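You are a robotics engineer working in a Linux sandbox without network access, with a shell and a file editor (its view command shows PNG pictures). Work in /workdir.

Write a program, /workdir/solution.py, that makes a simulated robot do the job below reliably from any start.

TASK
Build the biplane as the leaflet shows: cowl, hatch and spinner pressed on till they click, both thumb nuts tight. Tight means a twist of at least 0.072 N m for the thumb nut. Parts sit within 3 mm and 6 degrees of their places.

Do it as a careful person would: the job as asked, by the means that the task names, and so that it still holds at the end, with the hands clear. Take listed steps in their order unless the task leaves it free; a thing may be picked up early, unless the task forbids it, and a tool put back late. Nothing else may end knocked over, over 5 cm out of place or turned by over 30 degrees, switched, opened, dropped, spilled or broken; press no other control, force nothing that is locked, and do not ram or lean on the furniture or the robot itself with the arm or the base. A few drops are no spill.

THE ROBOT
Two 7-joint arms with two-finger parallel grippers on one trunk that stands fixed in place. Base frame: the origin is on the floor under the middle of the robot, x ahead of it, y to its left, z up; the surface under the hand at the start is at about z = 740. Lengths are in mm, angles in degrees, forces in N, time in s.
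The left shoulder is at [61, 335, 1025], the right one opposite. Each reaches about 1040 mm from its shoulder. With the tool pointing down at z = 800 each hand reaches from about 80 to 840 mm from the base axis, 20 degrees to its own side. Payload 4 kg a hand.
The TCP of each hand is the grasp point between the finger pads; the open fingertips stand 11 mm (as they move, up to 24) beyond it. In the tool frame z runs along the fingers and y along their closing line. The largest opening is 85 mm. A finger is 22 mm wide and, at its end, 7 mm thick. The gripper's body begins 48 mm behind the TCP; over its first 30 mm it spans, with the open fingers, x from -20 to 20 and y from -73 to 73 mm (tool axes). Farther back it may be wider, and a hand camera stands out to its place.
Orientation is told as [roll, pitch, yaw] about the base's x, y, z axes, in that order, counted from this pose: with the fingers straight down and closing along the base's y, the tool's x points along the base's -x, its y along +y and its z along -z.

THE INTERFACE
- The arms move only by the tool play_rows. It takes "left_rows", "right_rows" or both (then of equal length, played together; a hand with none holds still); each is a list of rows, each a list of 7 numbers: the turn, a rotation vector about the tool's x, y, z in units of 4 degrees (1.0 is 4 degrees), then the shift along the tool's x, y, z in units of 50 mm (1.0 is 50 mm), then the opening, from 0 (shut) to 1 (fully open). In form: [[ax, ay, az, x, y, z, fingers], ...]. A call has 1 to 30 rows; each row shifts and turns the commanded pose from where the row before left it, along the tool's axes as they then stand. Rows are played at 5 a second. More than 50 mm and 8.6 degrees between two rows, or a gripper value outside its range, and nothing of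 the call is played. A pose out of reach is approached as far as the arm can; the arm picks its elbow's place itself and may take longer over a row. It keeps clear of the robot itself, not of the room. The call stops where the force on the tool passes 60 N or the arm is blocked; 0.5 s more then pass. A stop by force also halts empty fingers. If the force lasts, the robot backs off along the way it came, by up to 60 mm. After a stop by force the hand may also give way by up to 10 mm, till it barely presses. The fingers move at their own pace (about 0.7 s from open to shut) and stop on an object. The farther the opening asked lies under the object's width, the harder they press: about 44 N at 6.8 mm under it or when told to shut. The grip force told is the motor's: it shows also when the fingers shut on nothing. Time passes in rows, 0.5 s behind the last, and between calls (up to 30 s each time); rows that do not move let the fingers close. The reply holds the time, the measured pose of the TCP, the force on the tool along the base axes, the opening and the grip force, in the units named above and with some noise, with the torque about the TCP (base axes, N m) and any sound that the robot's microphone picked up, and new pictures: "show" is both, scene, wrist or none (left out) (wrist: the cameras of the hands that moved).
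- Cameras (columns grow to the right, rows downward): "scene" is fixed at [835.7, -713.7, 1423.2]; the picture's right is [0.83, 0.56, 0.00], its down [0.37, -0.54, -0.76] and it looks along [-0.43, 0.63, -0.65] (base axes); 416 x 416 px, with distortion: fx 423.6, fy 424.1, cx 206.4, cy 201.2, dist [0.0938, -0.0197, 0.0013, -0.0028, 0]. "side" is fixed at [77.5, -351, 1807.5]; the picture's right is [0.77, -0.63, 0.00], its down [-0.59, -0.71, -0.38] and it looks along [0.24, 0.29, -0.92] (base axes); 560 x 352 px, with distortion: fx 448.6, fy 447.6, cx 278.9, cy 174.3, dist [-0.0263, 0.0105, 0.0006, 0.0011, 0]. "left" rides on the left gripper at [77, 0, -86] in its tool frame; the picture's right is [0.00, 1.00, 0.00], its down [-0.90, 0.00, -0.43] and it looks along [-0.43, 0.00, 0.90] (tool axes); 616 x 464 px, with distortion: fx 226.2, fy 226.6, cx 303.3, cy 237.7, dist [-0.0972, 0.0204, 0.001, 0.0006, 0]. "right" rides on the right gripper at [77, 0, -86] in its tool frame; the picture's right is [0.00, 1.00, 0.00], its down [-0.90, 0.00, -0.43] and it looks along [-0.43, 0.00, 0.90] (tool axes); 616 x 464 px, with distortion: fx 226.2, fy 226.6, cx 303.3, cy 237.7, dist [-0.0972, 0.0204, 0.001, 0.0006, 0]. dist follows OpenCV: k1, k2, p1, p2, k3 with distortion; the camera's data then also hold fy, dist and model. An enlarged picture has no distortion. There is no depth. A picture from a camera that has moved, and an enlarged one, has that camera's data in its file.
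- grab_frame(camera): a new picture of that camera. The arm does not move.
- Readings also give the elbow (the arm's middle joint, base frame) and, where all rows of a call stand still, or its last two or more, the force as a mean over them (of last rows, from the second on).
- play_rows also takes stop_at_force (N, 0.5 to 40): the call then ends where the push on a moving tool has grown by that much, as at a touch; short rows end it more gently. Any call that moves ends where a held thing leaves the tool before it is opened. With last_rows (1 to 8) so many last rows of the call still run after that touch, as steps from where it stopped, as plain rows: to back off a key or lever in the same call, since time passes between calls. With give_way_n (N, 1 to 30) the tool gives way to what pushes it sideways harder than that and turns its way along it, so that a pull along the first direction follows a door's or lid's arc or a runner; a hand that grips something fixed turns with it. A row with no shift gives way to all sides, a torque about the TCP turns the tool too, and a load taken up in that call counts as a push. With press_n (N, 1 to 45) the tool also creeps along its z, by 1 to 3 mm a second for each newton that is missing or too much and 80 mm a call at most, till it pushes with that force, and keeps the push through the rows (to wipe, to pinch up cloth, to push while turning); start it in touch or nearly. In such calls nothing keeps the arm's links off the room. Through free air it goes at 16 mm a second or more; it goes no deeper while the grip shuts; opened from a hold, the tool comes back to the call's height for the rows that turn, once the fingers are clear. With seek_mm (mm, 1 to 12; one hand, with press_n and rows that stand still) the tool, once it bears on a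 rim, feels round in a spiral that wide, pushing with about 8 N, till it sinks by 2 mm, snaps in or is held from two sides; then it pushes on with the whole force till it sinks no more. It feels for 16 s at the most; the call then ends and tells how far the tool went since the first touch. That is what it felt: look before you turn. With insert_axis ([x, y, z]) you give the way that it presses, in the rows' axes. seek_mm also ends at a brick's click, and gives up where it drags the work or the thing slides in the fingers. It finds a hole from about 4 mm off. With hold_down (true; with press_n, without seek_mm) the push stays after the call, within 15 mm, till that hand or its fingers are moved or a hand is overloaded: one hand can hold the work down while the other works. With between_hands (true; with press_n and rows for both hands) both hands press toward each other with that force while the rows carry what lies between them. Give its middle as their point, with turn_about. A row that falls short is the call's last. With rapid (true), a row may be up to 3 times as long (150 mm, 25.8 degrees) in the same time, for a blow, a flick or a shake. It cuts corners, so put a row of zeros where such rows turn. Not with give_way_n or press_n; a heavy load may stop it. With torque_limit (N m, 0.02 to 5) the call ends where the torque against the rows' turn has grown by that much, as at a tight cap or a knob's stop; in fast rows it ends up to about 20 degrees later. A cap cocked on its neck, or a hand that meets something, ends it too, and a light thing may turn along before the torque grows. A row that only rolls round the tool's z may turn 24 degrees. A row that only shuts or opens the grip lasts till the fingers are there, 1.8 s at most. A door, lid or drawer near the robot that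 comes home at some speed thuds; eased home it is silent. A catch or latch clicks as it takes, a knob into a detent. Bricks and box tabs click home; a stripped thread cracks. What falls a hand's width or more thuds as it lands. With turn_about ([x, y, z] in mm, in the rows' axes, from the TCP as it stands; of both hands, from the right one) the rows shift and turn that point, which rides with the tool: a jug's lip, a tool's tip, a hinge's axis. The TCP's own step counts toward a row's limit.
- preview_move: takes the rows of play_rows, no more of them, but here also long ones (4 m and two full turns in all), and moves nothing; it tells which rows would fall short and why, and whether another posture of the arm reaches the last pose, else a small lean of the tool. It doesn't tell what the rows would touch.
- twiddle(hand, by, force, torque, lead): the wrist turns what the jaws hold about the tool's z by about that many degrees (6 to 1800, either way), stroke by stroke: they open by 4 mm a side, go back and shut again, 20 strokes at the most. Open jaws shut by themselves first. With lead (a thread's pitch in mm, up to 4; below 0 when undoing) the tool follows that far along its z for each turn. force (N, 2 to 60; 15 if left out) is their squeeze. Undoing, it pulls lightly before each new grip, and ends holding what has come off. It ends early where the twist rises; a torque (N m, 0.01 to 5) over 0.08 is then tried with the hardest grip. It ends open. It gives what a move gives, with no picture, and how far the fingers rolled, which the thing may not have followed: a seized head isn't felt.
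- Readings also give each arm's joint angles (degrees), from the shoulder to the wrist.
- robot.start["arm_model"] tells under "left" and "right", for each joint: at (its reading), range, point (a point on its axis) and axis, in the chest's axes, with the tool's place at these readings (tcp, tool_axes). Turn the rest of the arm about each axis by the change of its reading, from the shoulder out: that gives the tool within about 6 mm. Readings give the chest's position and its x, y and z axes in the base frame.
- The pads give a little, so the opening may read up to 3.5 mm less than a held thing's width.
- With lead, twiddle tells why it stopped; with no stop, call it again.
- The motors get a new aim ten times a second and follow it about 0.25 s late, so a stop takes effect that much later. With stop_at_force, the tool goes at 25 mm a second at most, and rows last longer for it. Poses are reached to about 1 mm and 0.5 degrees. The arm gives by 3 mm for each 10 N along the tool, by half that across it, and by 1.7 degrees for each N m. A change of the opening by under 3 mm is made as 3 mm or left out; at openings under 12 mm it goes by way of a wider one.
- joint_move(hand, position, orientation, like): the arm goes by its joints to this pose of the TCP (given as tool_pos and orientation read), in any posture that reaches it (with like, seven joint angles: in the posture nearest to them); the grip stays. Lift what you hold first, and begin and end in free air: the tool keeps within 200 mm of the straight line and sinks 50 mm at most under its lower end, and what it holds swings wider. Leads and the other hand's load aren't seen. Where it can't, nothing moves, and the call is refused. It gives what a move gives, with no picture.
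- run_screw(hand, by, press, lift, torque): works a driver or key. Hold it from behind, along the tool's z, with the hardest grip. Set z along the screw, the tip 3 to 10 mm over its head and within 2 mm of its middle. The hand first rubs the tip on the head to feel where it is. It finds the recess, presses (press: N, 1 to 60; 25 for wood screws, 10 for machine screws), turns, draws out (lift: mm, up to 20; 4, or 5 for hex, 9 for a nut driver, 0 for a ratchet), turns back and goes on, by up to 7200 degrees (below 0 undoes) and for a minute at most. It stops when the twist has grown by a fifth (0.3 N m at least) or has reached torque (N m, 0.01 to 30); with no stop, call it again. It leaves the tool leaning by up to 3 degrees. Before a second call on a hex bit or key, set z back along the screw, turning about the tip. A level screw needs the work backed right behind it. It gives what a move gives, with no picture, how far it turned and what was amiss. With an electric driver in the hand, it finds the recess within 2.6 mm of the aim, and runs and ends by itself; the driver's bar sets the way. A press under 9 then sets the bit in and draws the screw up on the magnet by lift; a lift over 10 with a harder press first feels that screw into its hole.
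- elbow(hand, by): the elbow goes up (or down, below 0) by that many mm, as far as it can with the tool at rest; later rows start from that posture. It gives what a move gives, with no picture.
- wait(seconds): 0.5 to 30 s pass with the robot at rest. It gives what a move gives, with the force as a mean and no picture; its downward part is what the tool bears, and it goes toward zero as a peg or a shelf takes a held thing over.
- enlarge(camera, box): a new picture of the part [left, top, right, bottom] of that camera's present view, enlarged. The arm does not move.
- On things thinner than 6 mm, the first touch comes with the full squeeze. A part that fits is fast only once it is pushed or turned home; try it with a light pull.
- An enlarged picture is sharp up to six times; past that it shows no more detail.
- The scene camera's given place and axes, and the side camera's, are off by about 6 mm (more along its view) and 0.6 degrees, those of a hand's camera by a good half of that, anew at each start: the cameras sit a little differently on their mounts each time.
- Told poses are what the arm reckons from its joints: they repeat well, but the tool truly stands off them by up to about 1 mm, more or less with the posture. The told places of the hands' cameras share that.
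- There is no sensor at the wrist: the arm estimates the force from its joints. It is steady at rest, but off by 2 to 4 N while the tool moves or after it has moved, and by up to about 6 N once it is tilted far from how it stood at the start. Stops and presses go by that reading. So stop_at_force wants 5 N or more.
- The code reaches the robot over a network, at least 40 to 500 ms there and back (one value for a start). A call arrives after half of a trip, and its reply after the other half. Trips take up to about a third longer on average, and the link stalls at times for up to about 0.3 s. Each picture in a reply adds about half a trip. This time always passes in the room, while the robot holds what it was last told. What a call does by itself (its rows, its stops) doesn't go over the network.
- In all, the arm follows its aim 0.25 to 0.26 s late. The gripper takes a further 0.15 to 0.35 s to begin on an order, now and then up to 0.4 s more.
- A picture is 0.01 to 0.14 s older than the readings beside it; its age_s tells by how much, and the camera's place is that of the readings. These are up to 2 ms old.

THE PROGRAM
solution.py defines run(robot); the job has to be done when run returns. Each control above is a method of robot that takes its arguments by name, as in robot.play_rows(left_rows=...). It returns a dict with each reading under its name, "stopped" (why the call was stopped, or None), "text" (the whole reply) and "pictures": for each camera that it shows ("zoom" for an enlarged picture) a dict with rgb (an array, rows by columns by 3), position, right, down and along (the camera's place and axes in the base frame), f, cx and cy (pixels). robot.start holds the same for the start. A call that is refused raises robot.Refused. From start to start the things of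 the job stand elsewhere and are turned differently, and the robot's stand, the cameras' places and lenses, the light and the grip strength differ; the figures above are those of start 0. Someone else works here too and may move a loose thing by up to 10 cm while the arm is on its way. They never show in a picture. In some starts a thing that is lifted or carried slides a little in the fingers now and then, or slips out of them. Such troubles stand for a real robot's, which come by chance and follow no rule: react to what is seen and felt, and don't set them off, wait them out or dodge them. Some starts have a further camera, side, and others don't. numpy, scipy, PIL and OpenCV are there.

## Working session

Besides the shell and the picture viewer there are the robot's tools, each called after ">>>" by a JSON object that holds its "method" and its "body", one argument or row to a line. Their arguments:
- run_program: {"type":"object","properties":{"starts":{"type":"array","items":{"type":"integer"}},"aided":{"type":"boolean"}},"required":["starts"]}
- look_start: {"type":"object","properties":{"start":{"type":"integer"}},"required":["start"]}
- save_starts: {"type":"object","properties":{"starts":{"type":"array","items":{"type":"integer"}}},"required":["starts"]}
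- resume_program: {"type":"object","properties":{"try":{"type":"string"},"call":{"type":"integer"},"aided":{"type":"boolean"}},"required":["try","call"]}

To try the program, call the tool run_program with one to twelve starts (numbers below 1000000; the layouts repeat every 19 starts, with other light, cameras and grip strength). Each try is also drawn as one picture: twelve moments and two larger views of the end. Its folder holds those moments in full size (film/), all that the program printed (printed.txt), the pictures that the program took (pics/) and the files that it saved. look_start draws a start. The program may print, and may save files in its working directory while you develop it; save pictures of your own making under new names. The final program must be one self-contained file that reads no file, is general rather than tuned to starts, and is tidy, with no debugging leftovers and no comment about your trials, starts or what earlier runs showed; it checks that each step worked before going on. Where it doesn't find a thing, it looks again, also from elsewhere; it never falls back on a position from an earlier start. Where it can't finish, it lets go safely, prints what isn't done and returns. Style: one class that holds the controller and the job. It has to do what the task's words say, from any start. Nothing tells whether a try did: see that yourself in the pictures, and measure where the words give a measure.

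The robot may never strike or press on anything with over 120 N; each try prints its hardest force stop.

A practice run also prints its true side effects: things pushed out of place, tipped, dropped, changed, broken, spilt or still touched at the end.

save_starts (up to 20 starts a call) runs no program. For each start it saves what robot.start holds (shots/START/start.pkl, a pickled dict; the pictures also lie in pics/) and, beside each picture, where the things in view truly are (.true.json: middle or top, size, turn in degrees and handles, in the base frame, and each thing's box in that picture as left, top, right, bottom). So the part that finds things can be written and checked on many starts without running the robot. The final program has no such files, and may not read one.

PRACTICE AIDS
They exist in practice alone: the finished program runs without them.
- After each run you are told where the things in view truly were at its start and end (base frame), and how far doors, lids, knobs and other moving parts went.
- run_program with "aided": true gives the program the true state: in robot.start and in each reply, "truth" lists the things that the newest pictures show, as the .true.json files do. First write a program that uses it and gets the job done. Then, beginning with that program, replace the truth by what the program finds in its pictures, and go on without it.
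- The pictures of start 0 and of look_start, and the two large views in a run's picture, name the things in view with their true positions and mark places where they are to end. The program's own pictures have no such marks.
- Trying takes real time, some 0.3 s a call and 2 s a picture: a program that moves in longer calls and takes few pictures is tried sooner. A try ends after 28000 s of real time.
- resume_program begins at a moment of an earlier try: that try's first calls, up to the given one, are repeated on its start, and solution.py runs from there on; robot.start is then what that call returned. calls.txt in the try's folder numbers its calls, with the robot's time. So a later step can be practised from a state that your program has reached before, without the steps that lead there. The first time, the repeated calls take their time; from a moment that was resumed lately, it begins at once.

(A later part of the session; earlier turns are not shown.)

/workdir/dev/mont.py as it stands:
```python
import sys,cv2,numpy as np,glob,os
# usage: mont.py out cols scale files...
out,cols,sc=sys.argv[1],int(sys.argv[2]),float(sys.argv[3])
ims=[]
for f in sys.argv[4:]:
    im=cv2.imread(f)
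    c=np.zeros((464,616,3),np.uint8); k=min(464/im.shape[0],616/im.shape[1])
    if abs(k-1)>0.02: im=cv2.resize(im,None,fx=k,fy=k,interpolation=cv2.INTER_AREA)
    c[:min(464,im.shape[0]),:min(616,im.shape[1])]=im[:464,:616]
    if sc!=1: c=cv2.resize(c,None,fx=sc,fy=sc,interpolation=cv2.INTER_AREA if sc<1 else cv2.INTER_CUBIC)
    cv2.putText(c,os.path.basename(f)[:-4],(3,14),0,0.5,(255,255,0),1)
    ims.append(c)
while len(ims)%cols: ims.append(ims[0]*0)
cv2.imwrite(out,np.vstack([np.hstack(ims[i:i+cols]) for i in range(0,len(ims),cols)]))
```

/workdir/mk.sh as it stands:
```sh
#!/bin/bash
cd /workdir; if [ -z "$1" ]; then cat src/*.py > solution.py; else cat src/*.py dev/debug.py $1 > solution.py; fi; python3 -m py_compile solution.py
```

```bash
cd /workdir && grep -v "fit[0-9]* \(easel\|fuselage\)" runs/053_start211/log.txt | cut -c1-190 | head -70
```

```text
[1124s c670] CHECKPOINT before fin call 670 real 393 cpu 1
[1124s c670] ==== MOUNT fin
[1144s c681] rec1 fin 0.65 [227.0, 55.1, -3.6, -87.8, -42.3, -3.1] awk 150 9.5s
[1144s c681] NO PLAN fin 0.7s
[1144s c681] NO PLAN fin 1.2s
[1161s c683] NO PLAN fin 1.3s
[1161s c683] NO PLAN fin 0.0s
[1161s c683] NUDGE fin
[1194s c690] nudged True
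[1202s c698] rec2 fin 0.66 [227.3, 188.3, -8.6, -88.2, -22.4, 20.8] awk 150 9.5s
[1202s c698] NO PLAN fin 0.1s
[1202s c698] NO PLAN fin 0.9s
[1218s c700] NO PLAN fin 0.9s
[1218s c700] NO PLAN fin 0.0s
[1218s c700] NUDGE fin
[1250s c708] nudged True
[1257s c716] rec3 fin 0.77 [227.6, 328.6, -7.8, -91.3, -0.4, -0.9] awk 151 9.3s
[1257s c716] NO PLAN fin 0.1s
[1328s c745] NO PLAN fin 92.4s
[1328s c754] PLAN fin left grip [9.0, 2.0, 18.0, 90.0, 0.0, 0.0] gap 16 from [227.6, 328.6, -8.1, -90.0, 0.2, -0.2] lean 0 to None 67.9s
[1416s c757] fit4 fin 0.76 doubt 0.14 d [0.0, -0.5, 0.1, -0.0, -0.1, 0.2]
[1421s c760] fingers left 0.0 -> 58.7 36.9
[1423s c761] HAND OVER left
[1423s c762] carry fin [42, 52, 51] 0.3s
[1435s c768] carry fin [96, 204, 204] 0.4s
   c769 play_rows {'stopped': 'stopped in row 8 (left hand): the held thing left the tool', 'heard': 'thud'}
[1441s c770] !! TROUBLE fin RuntimeError('the fin slipped out of the fingers')
[1442s c771] fingers left 6.0 -> 5.9 0.1
[1466s c784] PLANE [-0.6, 1.6, 0.0, 0.0, 0.0, -0.0] True
[1487s c795] rec17 fin 0.85 [24.8, 151.4, 2.9, 90.3, -2.9, -2.6] awk 150 2.2s
[1487s c795] NO PLAN fin 0.1s
[1534s c804] PLAN fin right grip [-0.0, -2.0, -12.0, -69.0, 69.0, 69.0] gap 16 from [24.8, 151.4, 2.9, 90.0, -2.8, -2.8] lean 0 to None 44.4s
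[1539s c807] fit18 fin 0.80 doubt 0.12 d [-0.7, -1.8, 0.0, 0.0, -0.0, -0.2]
[1544s c810] fingers right 0.0 -> 22.1 36.4
[1546s c811] HAND OVER right
[1546s c812] carry fin [150, 150, 40] 0.2s
[1551s c823] carry fin [100, 203, 203] 0.3s
[1566s c829] fit19 fin 0.84 doubt 0.13 d [0.6, 0.2, 1.3, 0.2, -4.3, 0.1]
[1566s c829] fit20 fin 0.91 doubt 0.78 d [0.3, -0.6, 0.0, 0.0, 0.0, -0.0]
[1571s c832] fingers left 0.0 -> 4.0 33.0
[1573s c833] fingers right 34.1 -> 34.0 0.0
[1592s c839] handed over [5.0, 0.0, 18.0, 0.0, 0.0, 0.0]
[1592s c840] carry fin [201, 89, 79] 0.5s
[1601s c843] watch True [169.0, -164.0, 213.0] [0.1, -21.4, 90.3]
[1602s c846] fit21 tailplane 0.99 doubt 0.07 d [0.3, 0.9, 1.2, 0.0, -0.3, -0.0]
[1602s c846] fit22 tailplane 0.97 doubt 0.51 d [-0.6, -1.7, 0.2, 0.0, -0.0, 0.0]
[1602s c846] fit23 tailplane 0.98 doubt 0.49 d [-0.9, -2.8, -1.0, 0.0, 0.0, 0.0]
[1602s c846] fit24 fin 0.94 doubt 0.13 d [-0.8, 0.0, -1.0, -0.0, -0.0, -0.1]
[1604s c847] feed clearance 9
[1613s c853] push free left [0.5, -0.2, -2.7] dF [0.0, 2.0, 3.0] w 4.0
[1614s c854] RELEASE fin rel seat [-0.1, 0.7, 0.1, -0.2, -0.3, 0.1]
[1615s c855] fingers left 14.0 -> 13.9 0.1
[1618s c859] fit25 tailplane 0.99 doubt 0.07 d [-0.1, 0.1, 0.2, 0.0, -0.1, 0.1]
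[1618s c859] fit26 tailplane 0.97 doubt 0.55 d [-0.8, -3.0, -0.8, -0.0, -0.0, 0.1]
[1618s c859] fit27 tailplane 0.97 doubt 0.53 d [-0.7, -2.9, -1.1, 0.0, -0.0, 0.0]
[1618s c859] fit28 fin 0.79 doubt 0.07 d [-0.5, -0.1, -1.3, 0.2, -0.4, 0.1]
[1618s c859] ==== DONE fin True rel seat [-0.1, 0.6, 0.3, 0.1, -0.7, 0.3]
```

```bash
cd /workdir && ./mk.sh dev/all.py && cp -r src src_054 && cat dev/all.py && awk 'length>120' src/*.py | head
```

```text
def run(robot):
    print(os.getcwd())
    b=make(robot)
    try: b.build()
    finally: b.checkpoint('end')
```

>>> {"method": "run_program", "body": {
  "starts": [213,214,215,216,217,218,220,221,222,223,224,225]
}}

```text
start 213: the program ran to its end; ended at 1761 s after 874 calls; force stops 0; side effects: none; picture: runs/054_start213/film.png
truly, at the start (base frame, mm): lower wing middle [593.0, 431.0, 768.0], turned -90.0 degrees; lower wing middle [513.0, -161.0, 768.0], turned -90.0 degrees; wing strut middle [526.0, 270.0, 799.0], turned -90.0 degrees; wing strut middle [526.0, 0.0, 799.0], turned -90.0 degrees; upper wing middle [593.0, -105.0, 768.0], turned -90.0 degrees; tailplane middle [514.0, 440.0, 766.0], turned -90.0 degrees; tail fin middle [596.0, 314.0, 781.0], turned -90.0 degrees; micro receiver middle [279.0, 226.0, 762.0], turned -15.0 degrees; two-cell battery middle [423.0, -78.0, 764.0], turned 139.0 degrees; nose motor middle [387.0, 370.0, 768.0], turned -90.0 degrees; small propeller middle [409.0, 470.0, 782.0], turned -90.0 degrees; thumb nut middle [252.0, -63.0, 746.0], turned 169.0 degrees; thumb nut middle [469.0, -48.0, 758.0], turned -7.0 degrees; top cowl middle [447.0, 533.0, 761.0], turned -117.0 degrees; canopy hatch middle [317.0, -166.0, 766.0], turned 100.0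 degrees; spinner cone middle [369.0, -205.0, 781.0], turned -90.0 degrees
truly, at the end (base frame, mm): lower wing middle [434.0, 209.0, 779.0], turned -90.0 degrees; lower wing middle [434.0, 56.0, 779.0], turned -90.0 degrees; wing strut middle [429.0, 241.0, 822.0], turned -90.0 degrees; wing strut middle [429.0, 24.0, 822.0], turned -90.0 degrees; upper wing middle [434.0, 133.0, 868.0], turned -90.0 degrees; tailplane middle [592.0, 132.0, 814.0], turned -90.0 degrees; tail fin middle [598.0, 132.0, 834.0], turned -91.0 degrees; micro receiver middle [390.0, 133.0, 815.0], turned -90.0 degrees; two-cell battery middle [493.0, 133.0, 813.0], turned 89.0 degrees; nose motor middle [349.0, 133.0, 796.0], turned -90.0 degrees; small propeller middle [338.0, 133.0, 795.0], turned -91.0 degrees; thumb nut middle [429.0, 109.0, 878.0], turned 33.0 degrees; thumb nut middle [429.0, 157.0, 878.0], turned -56.0 degrees; top cowl middle [390.0, 133.0, 821.0], turned 90.0 degrees; canopy hatch middle [493.0, 133.0, 826.0], turned 89.0 degrees; spinner cone middle [324.0, 133.0, 795.0], turned -90.0 degrees
/workdir/runs/054_start213
The biplane is built.

start 214: the program ran to its end; ended at 1554 s after 795 calls; force stops 0; side effects: none; picture: runs/054_start214/film.png
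truly, at the start (base frame, mm): lower wing middle [543.0, 332.0, 768.0], turned -90.0 degrees; lower wing middle [463.0, -261.0, 768.0], turned -90.0 degrees; wing strut middle [476.0, 170.0, 799.0], turned -90.0 degrees; wing strut middle [476.0, -100.0, 799.0], turned -90.0 degrees; upper wing middle [543.0, -205.0, 768.0], turned -90.0 degrees; tailplane middle [464.0, 340.0, 766.0], turned -90.0 degrees; tail fin middle [545.0, 214.0, 781.0], turned -90.0 degrees; micro receiver middle [246.0, 133.0, 762.0], turned -151.0 degrees; two-cell battery middle [348.0, -123.0, 764.0], turned -121.0 degrees; nose motor middle [337.0, 270.0, 768.0], turned -90.0 degrees; small propeller middle [359.0, 370.0, 782.0], turned -90.0 degrees; thumb nut middle [297.0, -298.0, 758.0], turned -140.0 degrees; thumb nut middle [253.0, -305.0, 758.0], turned 144.0 degrees; top cowl middle [274.0, 286.0, 761.0], turned 4.0 degrees; canopy hatch middle [248.0, -225.0, 766.0], turned -142.0 degrees; spinner cone middle [319.0, -305.0, 781.0], turned -90.0 degrees
truly, at the end (base frame, mm): lower wing middle [385.0, 112.0, 779.0], turned -90.0 degrees; lower wing middle [386.0, -41.0, 779.0], turned -89.0 degrees; wing strut middle [380.0, 144.0, 822.0], turned -90.0 degrees; wing strut middle [381.0, -73.0, 822.0], turned -90.0 degrees; upper wing middle [385.0, 35.0, 868.0], turned -90.0 degrees; tailplane middle [543.0, 36.0, 814.0], turned -91.0 degrees; tail fin middle [548.0, 36.0, 834.0], turned -90.0 degrees; micro receiver middle [341.0, 36.0, 815.0], turned 90.0 degrees; two-cell battery middle [444.0, 36.0, 813.0], turned 90.0 degrees; nose motor middle [300.0, 37.0, 796.0], turned -90.0 degrees; small propeller middle [288.0, 37.0, 795.0], turned -91.0 degrees; thumb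 nut middle [380.0, 60.0, 878.0], turned 178.0 degrees; thumb nut middle [380.0, 12.0, 878.0], turned 86.0 degrees; top cowl middle [341.0, 36.0, 821.0], turned -90.0 degrees; canopy hatch middle [444.0, 36.0, 826.0], turned 90.0 degrees; spinner cone middle [275.0, 37.0, 795.0], turned -90.0 degrees
/workdir/runs/054_start214
The biplane is built.

start 215: the program ran to its end; ended at 1616 s after 818 calls; force stops 0; side effects: none; picture: runs/054_start215/film.png
truly, at the start (base frame, mm): lower wing middle [643.0, 332.0, 768.0], turned -90.0 degrees; lower wing middle [563.0, -261.0, 768.0], turned -90.0 degrees; wing strut middle [576.0, 170.0, 799.0], turned -90.0 degrees; wing strut middle [576.0, -100.0, 799.0], turned -90.0 degrees; upper wing middle [643.0, -205.0, 768.0], turned -90.0 degrees; tailplane middle [564.0, 340.0, 766.0], turned -90.0 degrees; tail fin middle [645.0, 214.0, 781.0], turned -90.0 degrees; micro receiver middle [484.0, 351.0, 762.0], turned -180.0 degrees; two-cell battery middle [495.0, -244.0, 764.0], turned 165.0 degrees; nose motor middle [437.0, 270.0, 768.0], turned -90.0 degrees; small propeller middle [459.0, 370.0, 782.0], turned -90.0 degrees; thumb nut middle [531.0, -132.0, 758.0], turned 178.0 degrees; thumb nut middle [577.0, -146.0, 758.0], turned 142.0 degrees; top cowl middle [338.0, -45.0, 761.0], turned 53.0 degrees; canopy hatch middle [366.0, -197.0, 766.0], turned -116.0 degrees; spinner cone middle [419.0, -305.0, 781.0], turned -90.0 degrees
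truly, at the end (base frame, mm): lower wing middle [486.0, 112.0, 780.0], turned -90.0 degrees; lower wing middle [486.0, -41.0, 779.0], turned -90.0 degrees; wing strut middle [481.0, 144.0, 823.0], turned -90.0 degrees; wing strut middle [481.0, -73.0, 822.0], turned -90.0 degrees; upper wing middle [486.0, 35.0, 868.0], turned -90.0 degrees; tailplane middle [644.0, 35.0, 815.0], turned -89.0 degrees; tail fin middle [649.0, 35.0, 835.0], turned -90.0 degrees; micro receiver middle [442.0, 35.0, 815.0], turned 90.0 degrees; two-cell battery middle [545.0, 35.0, 813.0], turned 90.0 degrees; nose motor middle [401.0, 36.0, 796.0], turned -90.0 degrees; small propeller middle [389.0, 36.0, 795.0], turned -90.0 degrees; thumb nut middle [481.0, 59.0, 879.0], turned 132.0 degrees; thumb nut middle [481.0, 11.0, 879.0], turned -118.0 degrees; top cowl middle [442.0, 36.0, 821.0], turned -90.0 degrees; canopy hatch middle [545.0, 35.0, 826.0], turned 90.0 degrees; spinner cone middle [376.0, 36.0, 796.0], turned -90.0 degrees
/workdir/runs/054_start215
The biplane is built.

start 216: the program ran to its end; ended at 1651 s after 846 calls; force stops 0; side effects: none; picture: runs/054_start216/film.png
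truly, at the start (base frame, mm): lower wing middle [593.0, 381.0, 768.0], turned -90.0 degrees; lower wing middle [513.0, -211.0, 768.0], turned -90.0 degrees; wing strut middle [526.0, 220.0, 799.0], turned -90.0 degrees; wing strut middle [526.0, -50.0, 799.0], turned -90.0 degrees; upper wing middle [593.0, -155.0, 768.0], turned -90.0 degrees; tailplane middle [514.0, 390.0, 766.0], turned -90.0 degrees; tail fin middle [596.0, 264.0, 781.0], turned -90.0 degrees; micro receiver middle [325.0, 185.0, 762.0], turned -71.0 degrees; two-cell battery middle [302.0, -80.0, 764.0], turned -29.0 degrees; nose motor middle [387.0, 320.0, 768.0], turned -90.0 degrees; small propeller middle [409.0, 420.0, 782.0], turned -90.0 degrees; thumb nut middle [299.0, -235.0, 758.0], turned -162.0 degrees; thumb nut middle [676.0, -176.0, 746.0], turned -81.0 degrees; top cowl middle [436.0, 500.0, 760.0], turned -30.0 degrees; canopy hatch middle [319.0, -184.0, 766.0], turned -97.0 degrees; spinner cone middle [369.0, -255.0, 781.0], turned -90.0 degrees
truly, at the end (base frame, mm): lower wing middle [435.0, 164.0, 779.0], turned -89.0 degrees; lower wing middle [437.0, 10.0, 780.0], turned -89.0 degrees; wing strut middle [430.0, 197.0, 822.0], turned -89.0 degrees; wing strut middle [433.0, -21.0, 823.0], turned -89.0 degrees; upper wing middle [436.0, 89.0, 868.0], turned -89.0 degrees; tailplane middle [594.0, 89.0, 815.0], turned -90.0 degrees; tail fin middle [599.0, 89.0, 835.0], turned -90.0 degrees; micro receiver middle [392.0, 87.0, 815.0], turned -90.0 degrees; two-cell battery middle [495.0, 88.0, 813.0], turned -90.0 degrees; nose motor middle [351.0, 87.0, 796.0], turned -90.0 degrees; small propeller middle [339.0, 87.0, 796.0], turned -89.0 degrees; thumb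 nut middle [430.0, 112.0, 879.0], turned 155.0 degrees; thumb nut middle [431.0, 64.0, 879.0], turned -109.0 degrees; top cowl middle [392.0, 87.0, 822.0], turned -90.0 degrees; canopy hatch middle [495.0, 88.0, 826.0], turned 91.0 degrees; spinner cone middle [326.0, 87.0, 796.0], turned -90.0 degrees
/workdir/runs/054_start216
The biplane is built.

start 217: the program ran to its end; ended at 1810 s after 821 calls; force stops 0; side effects: none; picture: runs/054_start217/film.png
truly, at the start (base frame, mm): lower wing middle [643.0, 332.0, 768.0], turned -90.0 degrees; lower wing middle [563.0, -261.0, 768.0], turned -90.0 degrees; wing strut middle [576.0, 170.0, 799.0], turned -90.0 degrees; wing strut middle [576.0, -100.0, 799.0], turned -90.0 degrees; upper wing middle [643.0, -205.0, 768.0], turned -90.0 degrees; tailplane middle [564.0, 340.0, 766.0], turned -90.0 degrees; tail fin middle [645.0, 214.0, 781.0], turned -90.0 degrees; micro receiver middle [331.0, 244.0, 762.0], turned 57.0 degrees; two-cell battery middle [378.0, -260.0, 764.0], turned 170.0 degrees; nose motor middle [437.0, 270.0, 768.0], turned -90.0 degrees; small propeller middle [459.0, 370.0, 782.0], turned -90.0 degrees; thumb nut middle [369.0, -129.0, 758.0], turned -152.0 degrees; thumb nut middle [510.0, -143.0, 758.0], turned -171.0 degrees; top cowl middle [370.0, 189.0, 761.0], turned -66.0 degrees; canopy hatch middle [450.0, -110.0, 766.0], turned -63.0 degrees; spinner cone middle [419.0, -305.0, 781.0], turned -90.0 degrees
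truly, at the end (base frame, mm): lower wing middle [483.0, 113.0, 779.0], turned -90.0 degrees; lower wing middle [483.0, -41.0, 779.0], turned -90.0 degrees; wing strut middle [478.0, 144.0, 822.0], turned -90.0 degrees; wing strut middle [478.0, -73.0, 822.0], turned -90.0 degrees; upper wing middle [484.0, 35.0, 868.0], turned -90.0 degrees; tailplane middle [641.0, 36.0, 814.0], turned -90.0 degrees; tail fin middle [647.0, 36.0, 834.0], turned -90.0 degrees; micro receiver middle [440.0, 36.0, 815.0], turned -90.0 degrees; two-cell battery middle [543.0, 36.0, 813.0], turned 90.0 degrees; nose motor middle [399.0, 36.0, 796.0], turned -90.0 degrees; small propeller middle [387.0, 36.0, 795.0], turned -90.0 degrees; thumb nut middle [479.0, 60.0, 878.0], turned 160.0 degrees; thumb nut middle [479.0, 12.0, 878.0], turned 138.0 degrees; top cowl middle [440.0, 36.0, 821.0], turned -90.0 degrees; canopy hatch middle [543.0, 36.0, 826.0], turned -90.0 degrees; spinner cone middle [374.0, 36.0, 795.0], turned -90.0 degrees
/workdir/runs/054_start217
The biplane is built.

start 218: the program ran to its end; ended at 1964 s after 818 calls; force stops 0; side effects: none; picture: runs/054_start218/film.png
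truly, at the start (base frame, mm): lower wing middle [593.0, 232.0, 768.0], turned -90.0 degrees; lower wing middle [513.0, -361.0, 768.0], turned -90.0 degrees; wing strut middle [526.0, 70.0, 799.0], turned -90.0 degrees; wing strut middle [526.0, -200.0, 799.0], turned -90.0 degrees; upper wing middle [593.0, -305.0, 768.0], turned -90.0 degrees; tailplane middle [514.0, 240.0, 766.0], turned -90.0 degrees; tail fin middle [595.0, 114.0, 781.0], turned -90.0 degrees; micro receiver middle [468.0, 250.0, 762.0], turned 85.0 degrees; two-cell battery middle [422.0, -212.0, 764.0], turned 170.0 degrees; nose motor middle [387.0, 170.0, 768.0], turned -90.0 degrees; small propeller middle [409.0, 270.0, 782.0], turned -90.0 degrees; thumb nut middle [309.0, -252.0, 758.0], turned -141.0 degrees; thumb nut middle [302.0, -340.0, 758.0], turned 157.0 degrees; top cowl middle [412.0, 328.0, 761.0], turned 35.0 degrees; canopy hatch middle [445.0, -277.0, 766.0], turned 15.0 degrees; spinner cone middle [369.0, -405.0, 781.0], turned -90.0 degrees
truly, at the end (base frame, mm): lower wing middle [435.0, 11.0, 779.0], turned -89.0 degrees; lower wing middle [436.0, -142.0, 780.0], turned -89.0 degrees; wing strut middle [430.0, 43.0, 822.0], turned -89.0 degrees; wing strut middle [432.0, -174.0, 823.0], turned -89.0 degrees; upper wing middle [436.0, -66.0, 868.0], turned -89.0 degrees; tailplane middle [593.0, -63.0, 815.0], turned -89.0 degrees; tail fin middle [599.0, -63.0, 835.0], turned -89.0 degrees; micro receiver middle [391.0, -65.0, 815.0], turned -89.0 degrees; two-cell battery middle [494.0, -64.0, 813.0], turned -89.0 degrees; nose motor middle [351.0, -67.0, 796.0], turned -89.0 degrees; small propeller middle [339.0, -67.0, 795.0], turned -89.0 degrees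; thumb nut middle [430.0, -41.0, 878.0], turned 165.0 degrees; thumb nut middle [430.0, -89.0, 879.0], turned 114.0 degrees; top cowl middle [391.0, -66.0, 821.0], turned -89.0 degrees; canopy hatch middle [494.0, -64.0, 826.0], turned -89.0 degrees; spinner cone middle [325.0, -67.0, 796.0], turned -89.0 degrees
/workdir/runs/054_start218
battery: the fingers missed the battery
The biplane is built.

start 220: the program ran to its end; ended at 1960 s after 948 calls; force stops 0; side effects: none; picture: runs/054_start220/film.png
truly, at the start (base frame, mm): lower wing middle [543.0, 331.0, 768.0], turned -90.0 degrees; lower wing middle [463.0, -261.0, 768.0], turned -90.0 degrees; wing strut middle [476.0, 170.0, 799.0], turned -90.0 degrees; wing strut middle [476.0, -100.0, 799.0], turned -90.0 degrees; upper wing middle [543.0, -205.0, 768.0], turned -90.0 degrees; tailplane middle [464.0, 340.0, 766.0], turned -90.0 degrees; tail fin middle [546.0, 214.0, 781.0], turned -90.0 degrees; micro receiver middle [402.0, 363.0, 762.0], turned -84.0 degrees; two-cell battery middle [277.0, -244.0, 764.0], turned 69.0 degrees; nose motor middle [337.0, 270.0, 768.0], turned -90.0 degrees; small propeller middle [359.0, 370.0, 782.0], turned -90.0 degrees; thumb nut middle [200.0, -291.0, 746.0], turned 159.0 degrees; thumb nut middle [383.0, -107.0, 758.0], turned -26.0 degrees; top cowl middle [265.0, 174.0, 761.0], turned -17.0 degrees; canopy hatch middle [282.0, -177.0, 766.0], turned 115.0 degrees; spinner cone middle [319.0, -305.0, 781.0], turned -90.0 degrees
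truly, at the end (base frame, mm): lower wing middle [385.0, 114.0, 779.0], turned -90.0 degrees; lower wing middle [387.0, -40.0, 780.0], turned -89.0 degrees; wing strut middle [380.0, 146.0, 822.0], turned -90.0 degrees; wing strut middle [382.0, -72.0, 823.0], turned -90.0 degrees; upper wing middle [386.0, 38.0, 868.0], turned -90.0 degrees; tailplane middle [544.0, 39.0, 815.0], turned -89.0 degrees; tail fin middle [550.0, 39.0, 835.0], turned -89.0 degrees; micro receiver middle [342.0, 37.0, 815.0], turned -90.0 degrees; two-cell battery middle [445.0, 38.0, 813.0], turned -90.0 degrees; nose motor middle [301.0, 37.0, 796.0], turned -90.0 degrees; small propeller middle [289.0, 37.0, 796.0], turned -90.0 degrees; thumb nut middle [381.0, 14.0, 879.0], turned -2.0 degrees; thumb nut middle [380.0, 62.0, 879.0], turned -62.0 degrees; top cowl middle [342.0, 37.0, 822.0], turned -89.0 degrees; canopy hatch middle [445.0, 38.0, 826.0], turned 90.0 degrees; spinner cone middle [276.0, 37.0, 796.0], turned -90.0 degrees
/workdir/runs/054_start220
right nut: the fingers missed the right nut
The biplane is built.

start 221: the program ran to its end; ended at 1724 s after 861 calls; force stops 0; side effects: none; picture: runs/054_start221/film.png
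truly, at the start (base frame, mm): lower wing middle [593.0, 281.0, 768.0], turned -90.0 degrees; lower wing middle [513.0, -311.0, 768.0], turned -90.0 degrees; wing strut middle [526.0, 120.0, 799.0], turned -90.0 degrees; wing strut middle [526.0, -150.0, 799.0], turned -90.0 degrees; upper wing middle [593.0, -255.0, 768.0], turned -90.0 degrees; tailplane middle [514.0, 290.0, 766.0], turned -90.0 degrees; tail fin middle [596.0, 164.0, 781.0], turned -90.0 degrees; micro receiver middle [317.0, 114.0, 762.0], turned 171.0 degrees; two-cell battery middle [514.0, -193.0, 764.0], turned -141.0 degrees; nose motor middle [387.0, 220.0, 768.0], turned -90.0 degrees; small propeller middle [409.0, 320.0, 782.0], turned -90.0 degrees; thumb nut middle [413.0, -210.0, 758.0], turned 132.0 degrees; thumb nut middle [309.0, -355.0, 758.0], turned -85.0 degrees; top cowl middle [360.0, 337.0, 761.0], turned 149.0 degrees; canopy hatch middle [416.0, -271.0, 766.0], turned -121.0 degrees; spinner cone middle [369.0, -355.0, 781.0], turned -90.0 degrees
truly, at the end (base frame, mm): lower wing middle [435.0, 62.0, 779.0], turned -90.0 degrees; lower wing middle [435.0, -90.0, 779.0], turned -90.0 degrees; wing strut middle [430.0, 95.0, 822.0], turned -90.0 degrees; wing strut middle [430.0, -123.0, 822.0], turned -90.0 degrees; upper wing middle [435.0, -14.0, 868.0], turned -90.0 degrees; tailplane middle [593.0, -14.0, 814.0], turned -90.0 degrees; tail fin middle [598.0, -14.0, 834.0], turned -90.0 degrees; micro receiver middle [391.0, -14.0, 815.0], turned 90.0 degrees; two-cell battery middle [494.0, -14.0, 813.0], turned 90.0 degrees; nose motor middle [350.0, -14.0, 796.0], turned -90.0 degrees; small propeller middle [338.0, -14.0, 795.0], turned -90.0 degrees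; thumb nut middle [430.0, -38.0, 878.0], turned 61.0 degrees; thumb nut middle [430.0, 10.0, 878.0], turned -117.0 degrees; top cowl middle [391.0, -14.0, 821.0], turned 90.0 degrees; canopy hatch middle [494.0, -14.0, 826.0], turned 90.0 degrees; spinner cone middle [325.0, -14.0, 795.0], turned -90.0 degrees
/workdir/runs/054_start221
spinner: the spinner is not where it was
spinner: the spinner slipped out of the fingers
The biplane is built.

start 222: the program ran to its end; ended at 1722 s after 828 calls; force stops 0; side effects: none; picture: runs/054_start222/film.png
truly, at the start (base frame, mm): lower wing middle [593.0, 431.0, 768.0], turned -90.0 degrees; lower wing middle [513.0, -161.0, 768.0], turned -90.0 degrees; wing strut middle [526.0, 270.0, 799.0], turned -90.0 degrees; wing strut middle [526.0, 0.0, 799.0], turned -90.0 degrees; upper wing middle [593.0, -105.0, 768.0], turned -90.0 degrees; tailplane middle [514.0, 440.0, 766.0], turned -90.0 degrees; tail fin middle [596.0, 314.0, 781.0], turned -90.0 degrees; micro receiver middle [449.0, 505.0, 762.0], turned -3.0 degrees; two-cell battery middle [282.0, -143.0, 764.0], turned 24.0 degrees; nose motor middle [387.0, 370.0, 768.0], turned -90.0 degrees; small propeller middle [409.0, 470.0, 782.0], turned -90.0 degrees; thumb nut middle [470.0, -50.0, 758.0], turned 123.0 degrees; thumb nut middle [378.0, -171.0, 758.0], turned -134.0 degrees; top cowl middle [344.0, 490.0, 761.0], turned -51.0 degrees; canopy hatch middle [375.0, -83.0, 766.0], turned -177.0 degrees; spinner cone middle [369.0, -205.0, 781.0], turned -90.0 degrees
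truly, at the end (base frame, mm): lower wing middle [433.0, 212.0, 779.0], turned -90.0 degrees; lower wing middle [432.0, 59.0, 780.0], turned -91.0 degrees; wing strut middle [428.0, 245.0, 822.0], turned -90.0 degrees; wing strut middle [427.0, 27.0, 823.0], turned -90.0 degrees; upper wing middle [433.0, 136.0, 868.0], turned -90.0 degrees; tailplane middle [591.0, 134.0, 815.0], turned -91.0 degrees; tail fin middle [596.0, 134.0, 835.0], turned -91.0 degrees; micro receiver middle [389.0, 136.0, 815.0], turned -91.0 degrees; two-cell battery middle [492.0, 135.0, 813.0], turned -91.0 degrees; nose motor middle [349.0, 137.0, 796.0], turned -91.0 degrees; small propeller middle [337.0, 137.0, 796.0], turned -91.0 degrees; thumb nut middle [428.0, 112.0, 879.0], turned 84.0 degrees; thumb nut middle [429.0, 160.0, 879.0], turned -35.0 degrees; top cowl middle [389.0, 136.0, 821.0], turned -90.0 degrees; canopy hatch middle [492.0, 135.0, 826.0], turned 89.0 degrees; spinner cone middle [324.0, 137.0, 796.0], turned -91.0 degrees
/workdir/runs/054_start222
battery: the battery is not where it was
The biplane is built.

start 223: the program ran to its end; ended at 1553 s after 785 calls; force stops 0; side effects: none; picture: runs/054_start223/film.png
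truly, at the start (base frame, mm): lower wing middle [593.0, 332.0, 768.0], turned -90.0 degrees; lower wing middle [513.0, -261.0, 768.0], turned -90.0 degrees; wing strut middle [526.0, 170.0, 799.0], turned -90.0 degrees; wing strut middle [526.0, -100.0, 799.0], turned -90.0 degrees; upper wing middle [593.0, -205.0, 768.0], turned -90.0 degrees; tailplane middle [514.0, 340.0, 766.0], turned -90.0 degrees; tail fin middle [595.0, 214.0, 781.0], turned -90.0 degrees; micro receiver middle [378.0, 366.0, 762.0], turned -38.0 degrees; two-cell battery middle [435.0, -254.0, 764.0], turned 97.0 degrees; nose motor middle [387.0, 270.0, 768.0], turned -90.0 degrees; small propeller middle [409.0, 370.0, 782.0], turned -90.0 degrees; thumb nut middle [396.0, -166.0, 758.0], turned -56.0 degrees; thumb nut middle [334.0, -235.0, 758.0], turned -109.0 degrees; top cowl middle [326.0, 93.0, 761.0], turned 0.0 degrees; canopy hatch middle [328.0, -175.0, 766.0], turned 111.0 degrees; spinner cone middle [369.0, -305.0, 781.0], turned -90.0 degrees
truly, at the end (base frame, mm): lower wing middle [433.0, 113.0, 779.0], turned -90.0 degrees; lower wing middle [434.0, -40.0, 779.0], turned -90.0 degrees; wing strut middle [429.0, 146.0, 822.0], turned -90.0 degrees; wing strut middle [430.0, -72.0, 822.0], turned -90.0 degrees; upper wing middle [434.0, 37.0, 868.0], turned -90.0 degrees; tailplane middle [592.0, 37.0, 814.0], turned -90.0 degrees; tail fin middle [598.0, 37.0, 834.0], turned -90.0 degrees; micro receiver middle [390.0, 37.0, 815.0], turned -90.0 degrees; two-cell battery middle [493.0, 37.0, 813.0], turned 90.0 degrees; nose motor middle [349.0, 37.0, 796.0], turned -90.0 degrees; small propeller middle [337.0, 37.0, 795.0], turned -90.0 degrees; thumb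 nut middle [429.0, 13.0, 878.0], turned -112.0 degrees; thumb nut middle [429.0, 61.0, 878.0], turned 170.0 degrees; top cowl middle [390.0, 37.0, 821.0], turned 90.0 degrees; canopy hatch middle [493.0, 37.0, 826.0], turned 90.0 degrees; spinner cone middle [324.0, 37.0, 795.0], turned -90.0 degrees
/workdir/runs/054_start223
The biplane is built.

start 224: the program ran to its end; ended at 1390 s after 755 calls; force stops 0; side effects: none; picture: runs/054_start224/film.png
truly, at the start (base frame, mm): lower wing middle [643.0, 332.0, 768.0], turned -90.0 degrees; lower wing middle [563.0, -261.0, 768.0], turned -90.0 degrees; wing strut middle [576.0, 170.0, 799.0], turned -90.0 degrees; wing strut middle [576.0, -100.0, 799.0], turned -90.0 degrees; upper wing middle [643.0, -205.0, 768.0], turned -90.0 degrees; tailplane middle [564.0, 340.0, 766.0], turned -90.0 degrees; tail fin middle [645.0, 214.0, 781.0], turned -90.0 degrees; micro receiver middle [339.0, 103.0, 762.0], turned -92.0 degrees; two-cell battery middle [355.0, -141.0, 764.0], turned 8.0 degrees; nose motor middle [437.0, 270.0, 768.0], turned -90.0 degrees; small propeller middle [459.0, 370.0, 782.0], turned -90.0 degrees; thumb nut middle [397.0, -292.0, 758.0], turned 141.0 degrees; thumb nut middle [488.0, -299.0, 758.0], turned 6.0 degrees; top cowl middle [384.0, 194.0, 761.0], turned 177.0 degrees; canopy hatch middle [509.0, -113.0, 766.0], turned 110.0 degrees; spinner cone middle [419.0, -305.0, 781.0], turned -90.0 degrees
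truly, at the end (base frame, mm): lower wing middle [643.0, 332.0, 768.0], turned -90.0 degrees; lower wing middle [563.0, -261.0, 768.0], turned -90.0 degrees; wing strut middle [576.0, 170.0, 799.0], turned -90.0 degrees; wing strut middle [576.0, -100.0, 799.0], turned -90.0 degrees; upper wing middle [643.0, -205.0, 768.0], turned -90.0 degrees; tailplane middle [564.0, 340.0, 766.0], turned -90.0 degrees; tail fin middle [645.0, 214.0, 781.0], turned -90.0 degrees; micro receiver middle [441.0, 35.0, 815.0], turned -90.0 degrees; two-cell battery middle [543.0, 35.0, 813.0], turned -90.0 degrees; nose motor middle [400.0, 35.0, 817.0], turned -90.0 degrees; small propeller middle [459.0, 370.0, 782.0], turned -90.0 degrees; thumb nut middle [397.0, -292.0, 758.0], turned 141.0 degrees; thumb nut middle [488.0, -299.0, 758.0], turned 6.0 degrees; top cowl middle [440.0, 35.0, 821.0], turned 90.0 degrees; canopy hatch middle [543.0, 35.0, 826.0], turned 90.0 degrees; spinner cone middle [418.0, -305.0, 780.0], turned -90.0 degrees
/workdir/runs/054_start224
receiver: the fingers missed the receiver
motor: the motor is not to be seen on the plane
The motor is not to be found.
Not done: motor, propeller, spinner, tailplane, fin, left wing, right wing, left strut, right strut, upper wing, left nut, right nut

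start 225: the program ran to its end; ended at 1800 s after 752 calls; force stops 0; side effects: none; picture: runs/054_start225/film.png
truly, at the start (base frame, mm): lower wing middle [643.0, 331.0, 768.0], turned -90.0 degrees; lower wing middle [563.0, -261.0, 768.0], turned -90.0 degrees; wing strut middle [576.0, 170.0, 799.0], turned -90.0 degrees; wing strut middle [576.0, -100.0, 799.0], turned -90.0 degrees; upper wing middle [643.0, -205.0, 768.0], turned -90.0 degrees; tailplane middle [564.0, 340.0, 766.0], turned -90.0 degrees; tail fin middle [646.0, 214.0, 781.0], turned -90.0 degrees; micro receiver middle [338.0, 10.0, 762.0], turned -142.0 degrees; two-cell battery middle [352.0, -146.0, 764.0], turned -29.0 degrees; nose motor middle [437.0, 270.0, 768.0], turned -90.0 degrees; small propeller middle [459.0, 370.0, 782.0], turned -90.0 degrees; thumb nut middle [345.0, -286.0, 758.0], turned 54.0 degrees; thumb nut middle [482.0, -251.0, 758.0], turned 41.0 degrees; top cowl middle [634.0, 144.0, 761.0], turned -1.0 degrees; canopy hatch middle [347.0, -211.0, 766.0], turned 14.0 degrees; spinner cone middle [419.0, -305.0, 781.0], turned -90.0 degrees
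truly, at the end (base frame, mm): lower wing middle [483.0, 112.0, 779.0], turned -90.0 degrees; lower wing middle [485.0, -41.0, 779.0], turned -90.0 degrees; wing strut middle [478.0, 144.0, 822.0], turned -90.0 degrees; wing strut middle [480.0, -73.0, 822.0], turned -90.0 degrees; upper wing middle [485.0, 35.0, 868.0], turned -90.0 degrees; tailplane middle [642.0, 37.0, 814.0], turned -89.0 degrees; tail fin middle [647.0, 37.0, 834.0], turned -89.0 degrees; micro receiver middle [441.0, 35.0, 815.0], turned 91.0 degrees; two-cell battery middle [544.0, 36.0, 813.0], turned -89.0 degrees; nose motor middle [400.0, 35.0, 796.0], turned -89.0 degrees; small propeller middle [388.0, 35.0, 795.0], turned -89.0 degrees; thumb nut middle [479.0, 60.0, 878.0], turned 39.0 degrees; thumb nut middle [480.0, 12.0, 878.0], turned -26.0 degrees; top cowl middle [440.0, 35.0, 821.0], turned -89.0 degrees; canopy hatch middle [543.0, 36.0, 826.0], turned -89.0 degrees; spinner cone middle [375.0, 35.0, 795.0], turned -89.0 degrees
/workdir/runs/054_start225
The biplane is built.
```

```bash
cd /workdir && sed -n '/MOUNT motor/,$p' runs/054_start224/log.txt | grep -v "fit[0-9]* easel" | cut -c1-200 | head -64
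```

```text
[525s c321] ==== MOUNT motor
[530s c325] PLAN motor left grip [-21.0, 0.0, -6.0, 0.0, 0.0, 0.0] gap 16 from [-20.8, 235.0, 16.0, 0.0, 0.0, 0.0] lean 0 to [-59.1, 0.1, 44.0, 0.0, 0.0, 0.1] 0.6s
[534s c328] fit96 motor 0.88 doubt 0.19 d [-0.7, -0.2, 0.1, 0.0, -0.0, 0.1]
[539s c331] fingers left 0.0 -> 22.0 42.0
[542s c333] carry motor [42, 177, 92] 0.1s
[548s c336] watch True [23.0, -152.0, 215.0] [0.0, -22.2, 115.1]
[549s c339] fit97 fuselage 0.91 doubt 0.24 d [0.5, 0.2, 0.1, -0.0, -0.1, -0.0]
[549s c339] fit98 fuselage 0.95 doubt 0.26 d [0.3, 0.3, -0.4, 0.0, -0.0, -0.1]
[549s c339] fit99 fuselage 0.96 doubt 0.25 d [-0.1, 0.2, -0.6, 0.0, 0.1, -0.1]
[549s c339] fit100 motor 0.74 doubt 0.10 d [0.2, -0.3, -1.3, 0.1, 2.3, -0.0]
[549s c339] fit101 motor 0.74 doubt 0.10 d [0.2, -0.4, -1.4, 0.1, 2.4, 0.0]
[549s c339] fit102 motor 0.74 doubt 0.09 d [-0.0, -0.0, 0.0, 0.0, 0.1, 0.0]
[549s c339] fit103 motor 0.62 doubt 0.16 d [-0.5, -0.4, -0.3, 0.0, 15.0, -0.0]
[549s c339] fit104 motor 0.75 doubt 0.10 d [0.6, -0.0, -1.0, 0.0, 0.8, 0.0]
[549s c339] fit105 motor 0.75 doubt 0.10 d [0.2, -0.4, -1.2, 0.1, -11.1, 0.1]
[549s c339] fit106 motor 0.76 doubt 0.09 d [-0.0, -0.0, -0.1, 0.0, -0.1, 0.0]
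[549s c339] fit107 motor 0.42 doubt 0.17 d [0.9, -0.3, 11.0, -0.0, -3.0, 0.1]
[549s c339] fit108 motor 0.41 doubt 0.14 d [0.0, -0.1, -0.1, 0.0, 0.1, 0.0]
[549s c339] fit109 motor 0.43 doubt 0.13 d [7.8, -0.4, -2.2, -0.0, -1.2, 0.0]
[549s c339] fit110 motor 0.44 doubt 0.13 d [-0.4, -0.0, -0.4, -0.0, 0.3, -0.0]
[552s c340] feed clearance 2.11
[560s c347] push stopped left [0.1, -0.1, -33.9] dF [0.0, -0.0, 2.0] w 21.6
[566s c348] wiggle 1.6 [0.1, 0.3, -2.7] [-1.0, -2.0, -3.0]
[569s c350] push stopped left [-0.1, -0.3, -26.8] dF [-1.0, 2.0, 1.0] w 21.6
[575s c351] wiggle 0.6 [-0.1, -0.4, -1.2] [1.0, -1.0, 3.0]
[577s c353] push stopped left [-0.0, -0.1, -25.4] dF [-0.0, -0.0, -2.0] w 21.6
[583s c354] wiggle 0.6 [0.1, -0.2, -0.5] [-1.0, 0.0, 3.0]
[586s c356] push stopped left [-0.1, 0.0, -25.2] dF [0.0, -0.0, -3.0] w 21.6
[586s c357] RELEASE motor rel seat [0.1, -0.1, 21.3, -0.2, -0.1, 0.1]
[588s c358] fingers left 32.0 -> 32.3 0.1
[591s c362] fit111 fuselage 0.94 doubt 0.33 d [0.5, -1.1, -0.0, 0.0, 0.0, 0.1]
[591s c362] fit112 fuselage 0.96 doubt 0.25 d [0.6, -0.8, -0.7, 0.1, -0.1, -0.1]
[591s c362] fit113 fuselage 0.95 doubt 0.25 d [0.1, 0.3, -0.6, 0.0, -0.1, -0.2]
[591s c362] fit114 motor 0.23 doubt 0.25 d [0.7, 1.0, 2.6, -0.0, -1.2, -1.3]
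[591s c362] fit115 motor 0.28 doubt 0.37 d [3.8, 1.2, 3.3, 0.6, -0.2, -2.7]
[604s c367] watch True [-80.0, 165.0, 169.0] [-0.2, -21.7, -89.7]
[605s c369] fit116 fuselage 0.93 doubt 0.30 d [-0.2, -0.5, -0.1, 0.1, -0.0, -0.1]
[605s c369] fit117 motor 0.32 doubt 1.25 d [0.1, -1.0, 1.6, 0.0, -0.8, 0.3]
[605s c369] fit118 motor 0.39 doubt 2.39 d [0.5, -1.7, 2.1, 3.3, -1.7, 3.1]
[611s c373] watch True [-79.0, -168.0, 172.0] [0.1, -22.0, 90.3]
[612s c375] fit119 fuselage 0.94 doubt 0.29 d [0.6, 0.6, -0.0, 0.1, -0.0, 0.0]
[612s c375] fit120 motor 0.36 doubt 1.18 d [-0.1, 0.2, 0.6, 0.7, 1.0, -0.8]
[612s c375] fit121 motor 0.47 doubt 2.28 d [-0.3, 2.7, 8.1, -0.5, 0.1, 0.3]
[612s c375] !! TROUBLE motor RuntimeError('the motor is not to be seen on the plane')
[630s c386] fit122 fuselage 0.90 doubt 0.12 d [-0.1, -1.2, -0.4, -0.1, -0.1, 0.2]
[630s c386] fit123 fuselage 0.90 doubt 0.11 d [0.0, 0.0, -0.1, -0.0, -0.0, -0.0]
[630s c386] fit124 fuselage 0.90 doubt 0.13 d [-0.7, -0.8, -0.5, -0.2, -0.1, 0.1]
[630s c386] fit125 fuselage 0.90 doubt 0.12 d [-0.0, 0.0, -0.0, -0.0, -0.0, 0.0]
[630s c386] fit126 fuselage 0.82 doubt 0.12 d [-0.7, -1.0, -0.4, -0.2, -0.1, 10.2]
[630s c386] fit127 fuselage 0.85 doubt 0.12 d [0.2, -0.1, 0.0, -0.1, -0.1, -0.0]
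[630s c386] fit128 fuselage 0.78 doubt 0.12 d [-0.8, -0.8, -0.3, -0.3, -0.1, -9.9]
[630s c386] fit129 fuselage 0.79 doubt 0.13 d [-0.0, -0.0, 0.1, -0.0, 0.0, -0.0]
[630s c386] fit130 fuselage 0.27 doubt 0.29 d [0.9, -0.7, 0.2, 0.3, -0.0, 1.0]
[630s c386] fit131 fuselage 0.23 doubt 0.29 d [2.0, -0.4, -0.6, -0.5, -0.2, -0.0]
[630s c386] fit132 fuselage 0.27 doubt 0.24 d [4.8, -0.8, 0.8, -0.1, -0.2, -5.7]
[630s c386] fit133 fuselage 0.29 doubt 0.24 d [0.1, -0.7, 0.2, 0.3, 0.1, 0.2]
[630s c386] PLANE [-0.1, -1.2, 0.0, 0.0, 0.0, 0.2] True
[641s c394] rec134 motor 0.30 [-54.9, 9.1, 44.7, 0.3, 0.2, 0.6] awk 1 9.0s
[667s c401] cand139 motor [[-85.0, 36.0]]
[691s c413] rec140 motor 0.00 9.9s
[706s c417] cand145 motor [[-86.0, -38.0]]
[734s c433] rec146 motor 0.00 9.2s
[748s c437] cand151 motor [[-104.0, 48.0]]
[771s c452] rec152 motor 0.16 [-72.5, 6.5, 0.0, -86.2, 56.4, 86.3] awk 90 10.1s
```

```bash
cd /workdir && for s in 213 214 215 216 217 218 220 221 222 223 225; do sed -n '/MOUNT motor/,/DONE motor/p' runs/054_start$s/log.txt | grep "push\|wiggle\|DONE" | sed 's/\[[0-9]*s c[0-9]*\] //; s/ dF.*//; s/==== DONE motor True rel seat//' | tr '\n' ' ' | cut -c1-250; echo; done
```

```text
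push stopped left [0.3, -0.2, -4.8]  [0.1, 0.1, 0.4, 0.1, -1.0, -0.1] 

push stopped left [-0.1, 0.1, -36.4] wiggle 1.6 [0.0, 0.2, -2.3] [-4.0, -1.0, 1.0] push stopped left [0.1, -0.2, -4.4]  [0.1, 0.1, 0.2, 0.1, -1.2, -0.2] 

push stopped left [-0.3, 0.3, -36.3] wiggle 1.6 [-0.2, 0.2, -2.7] [0.0, 1.0, -2.0] push stopped left [-0.3, 0.2, -4.4]  [-0.0, -0.0, 0.5, -0.1, -1.4, -0.1] 

push stopped left [0.3, 0.3, -3.9]  [-0.1, -0.3, 0.4, 0.0, -0.8, -0.1] 

push stopped left [0.2, 0.4, -4.0]  [-0.1, -0.2, 0.3, 0.0, -0.7, -0.1] 

push stopped left [0.3, 0.7, -4.1]  [-0.0, -0.1, 0.3, 0.2, -0.8, 0.1] 

push stopped left [0.0, 0.5, -4.2]  [-0.2, -0.2, 0.1, 0.2, -0.7, -0.0] 

push stopped left [0.3, 0.6, -3.7]  [0.1, -0.2, 0.5, -0.1, -1.8, -0.2] 

push stopped left [0.3, 0.1, -4.7]  [0.0, 0.0, 0.3, -0.1, -1.1, -0.3] 

push stopped left [0.4, 0.1, -4.2]  [-0.0, -0.4, 0.4, -0.1, -1.3, -0.2] 

push stopped left [0.5, 0.4, -4.4]  [-0.2, -0.3, 0.6, 0.0, -0.7, -0.2] 
```

```bash
cd /workdir && python dev/mont.py tmp/m.png 3 0.9 runs/054_start224/f100_motor_*.jpg runs/054_start224/f106_motor_1.jpg runs/054_start224/f114_motor_*.jpg runs/054_start224/f117_motor_0.jpg
```

```text
(no output)
```

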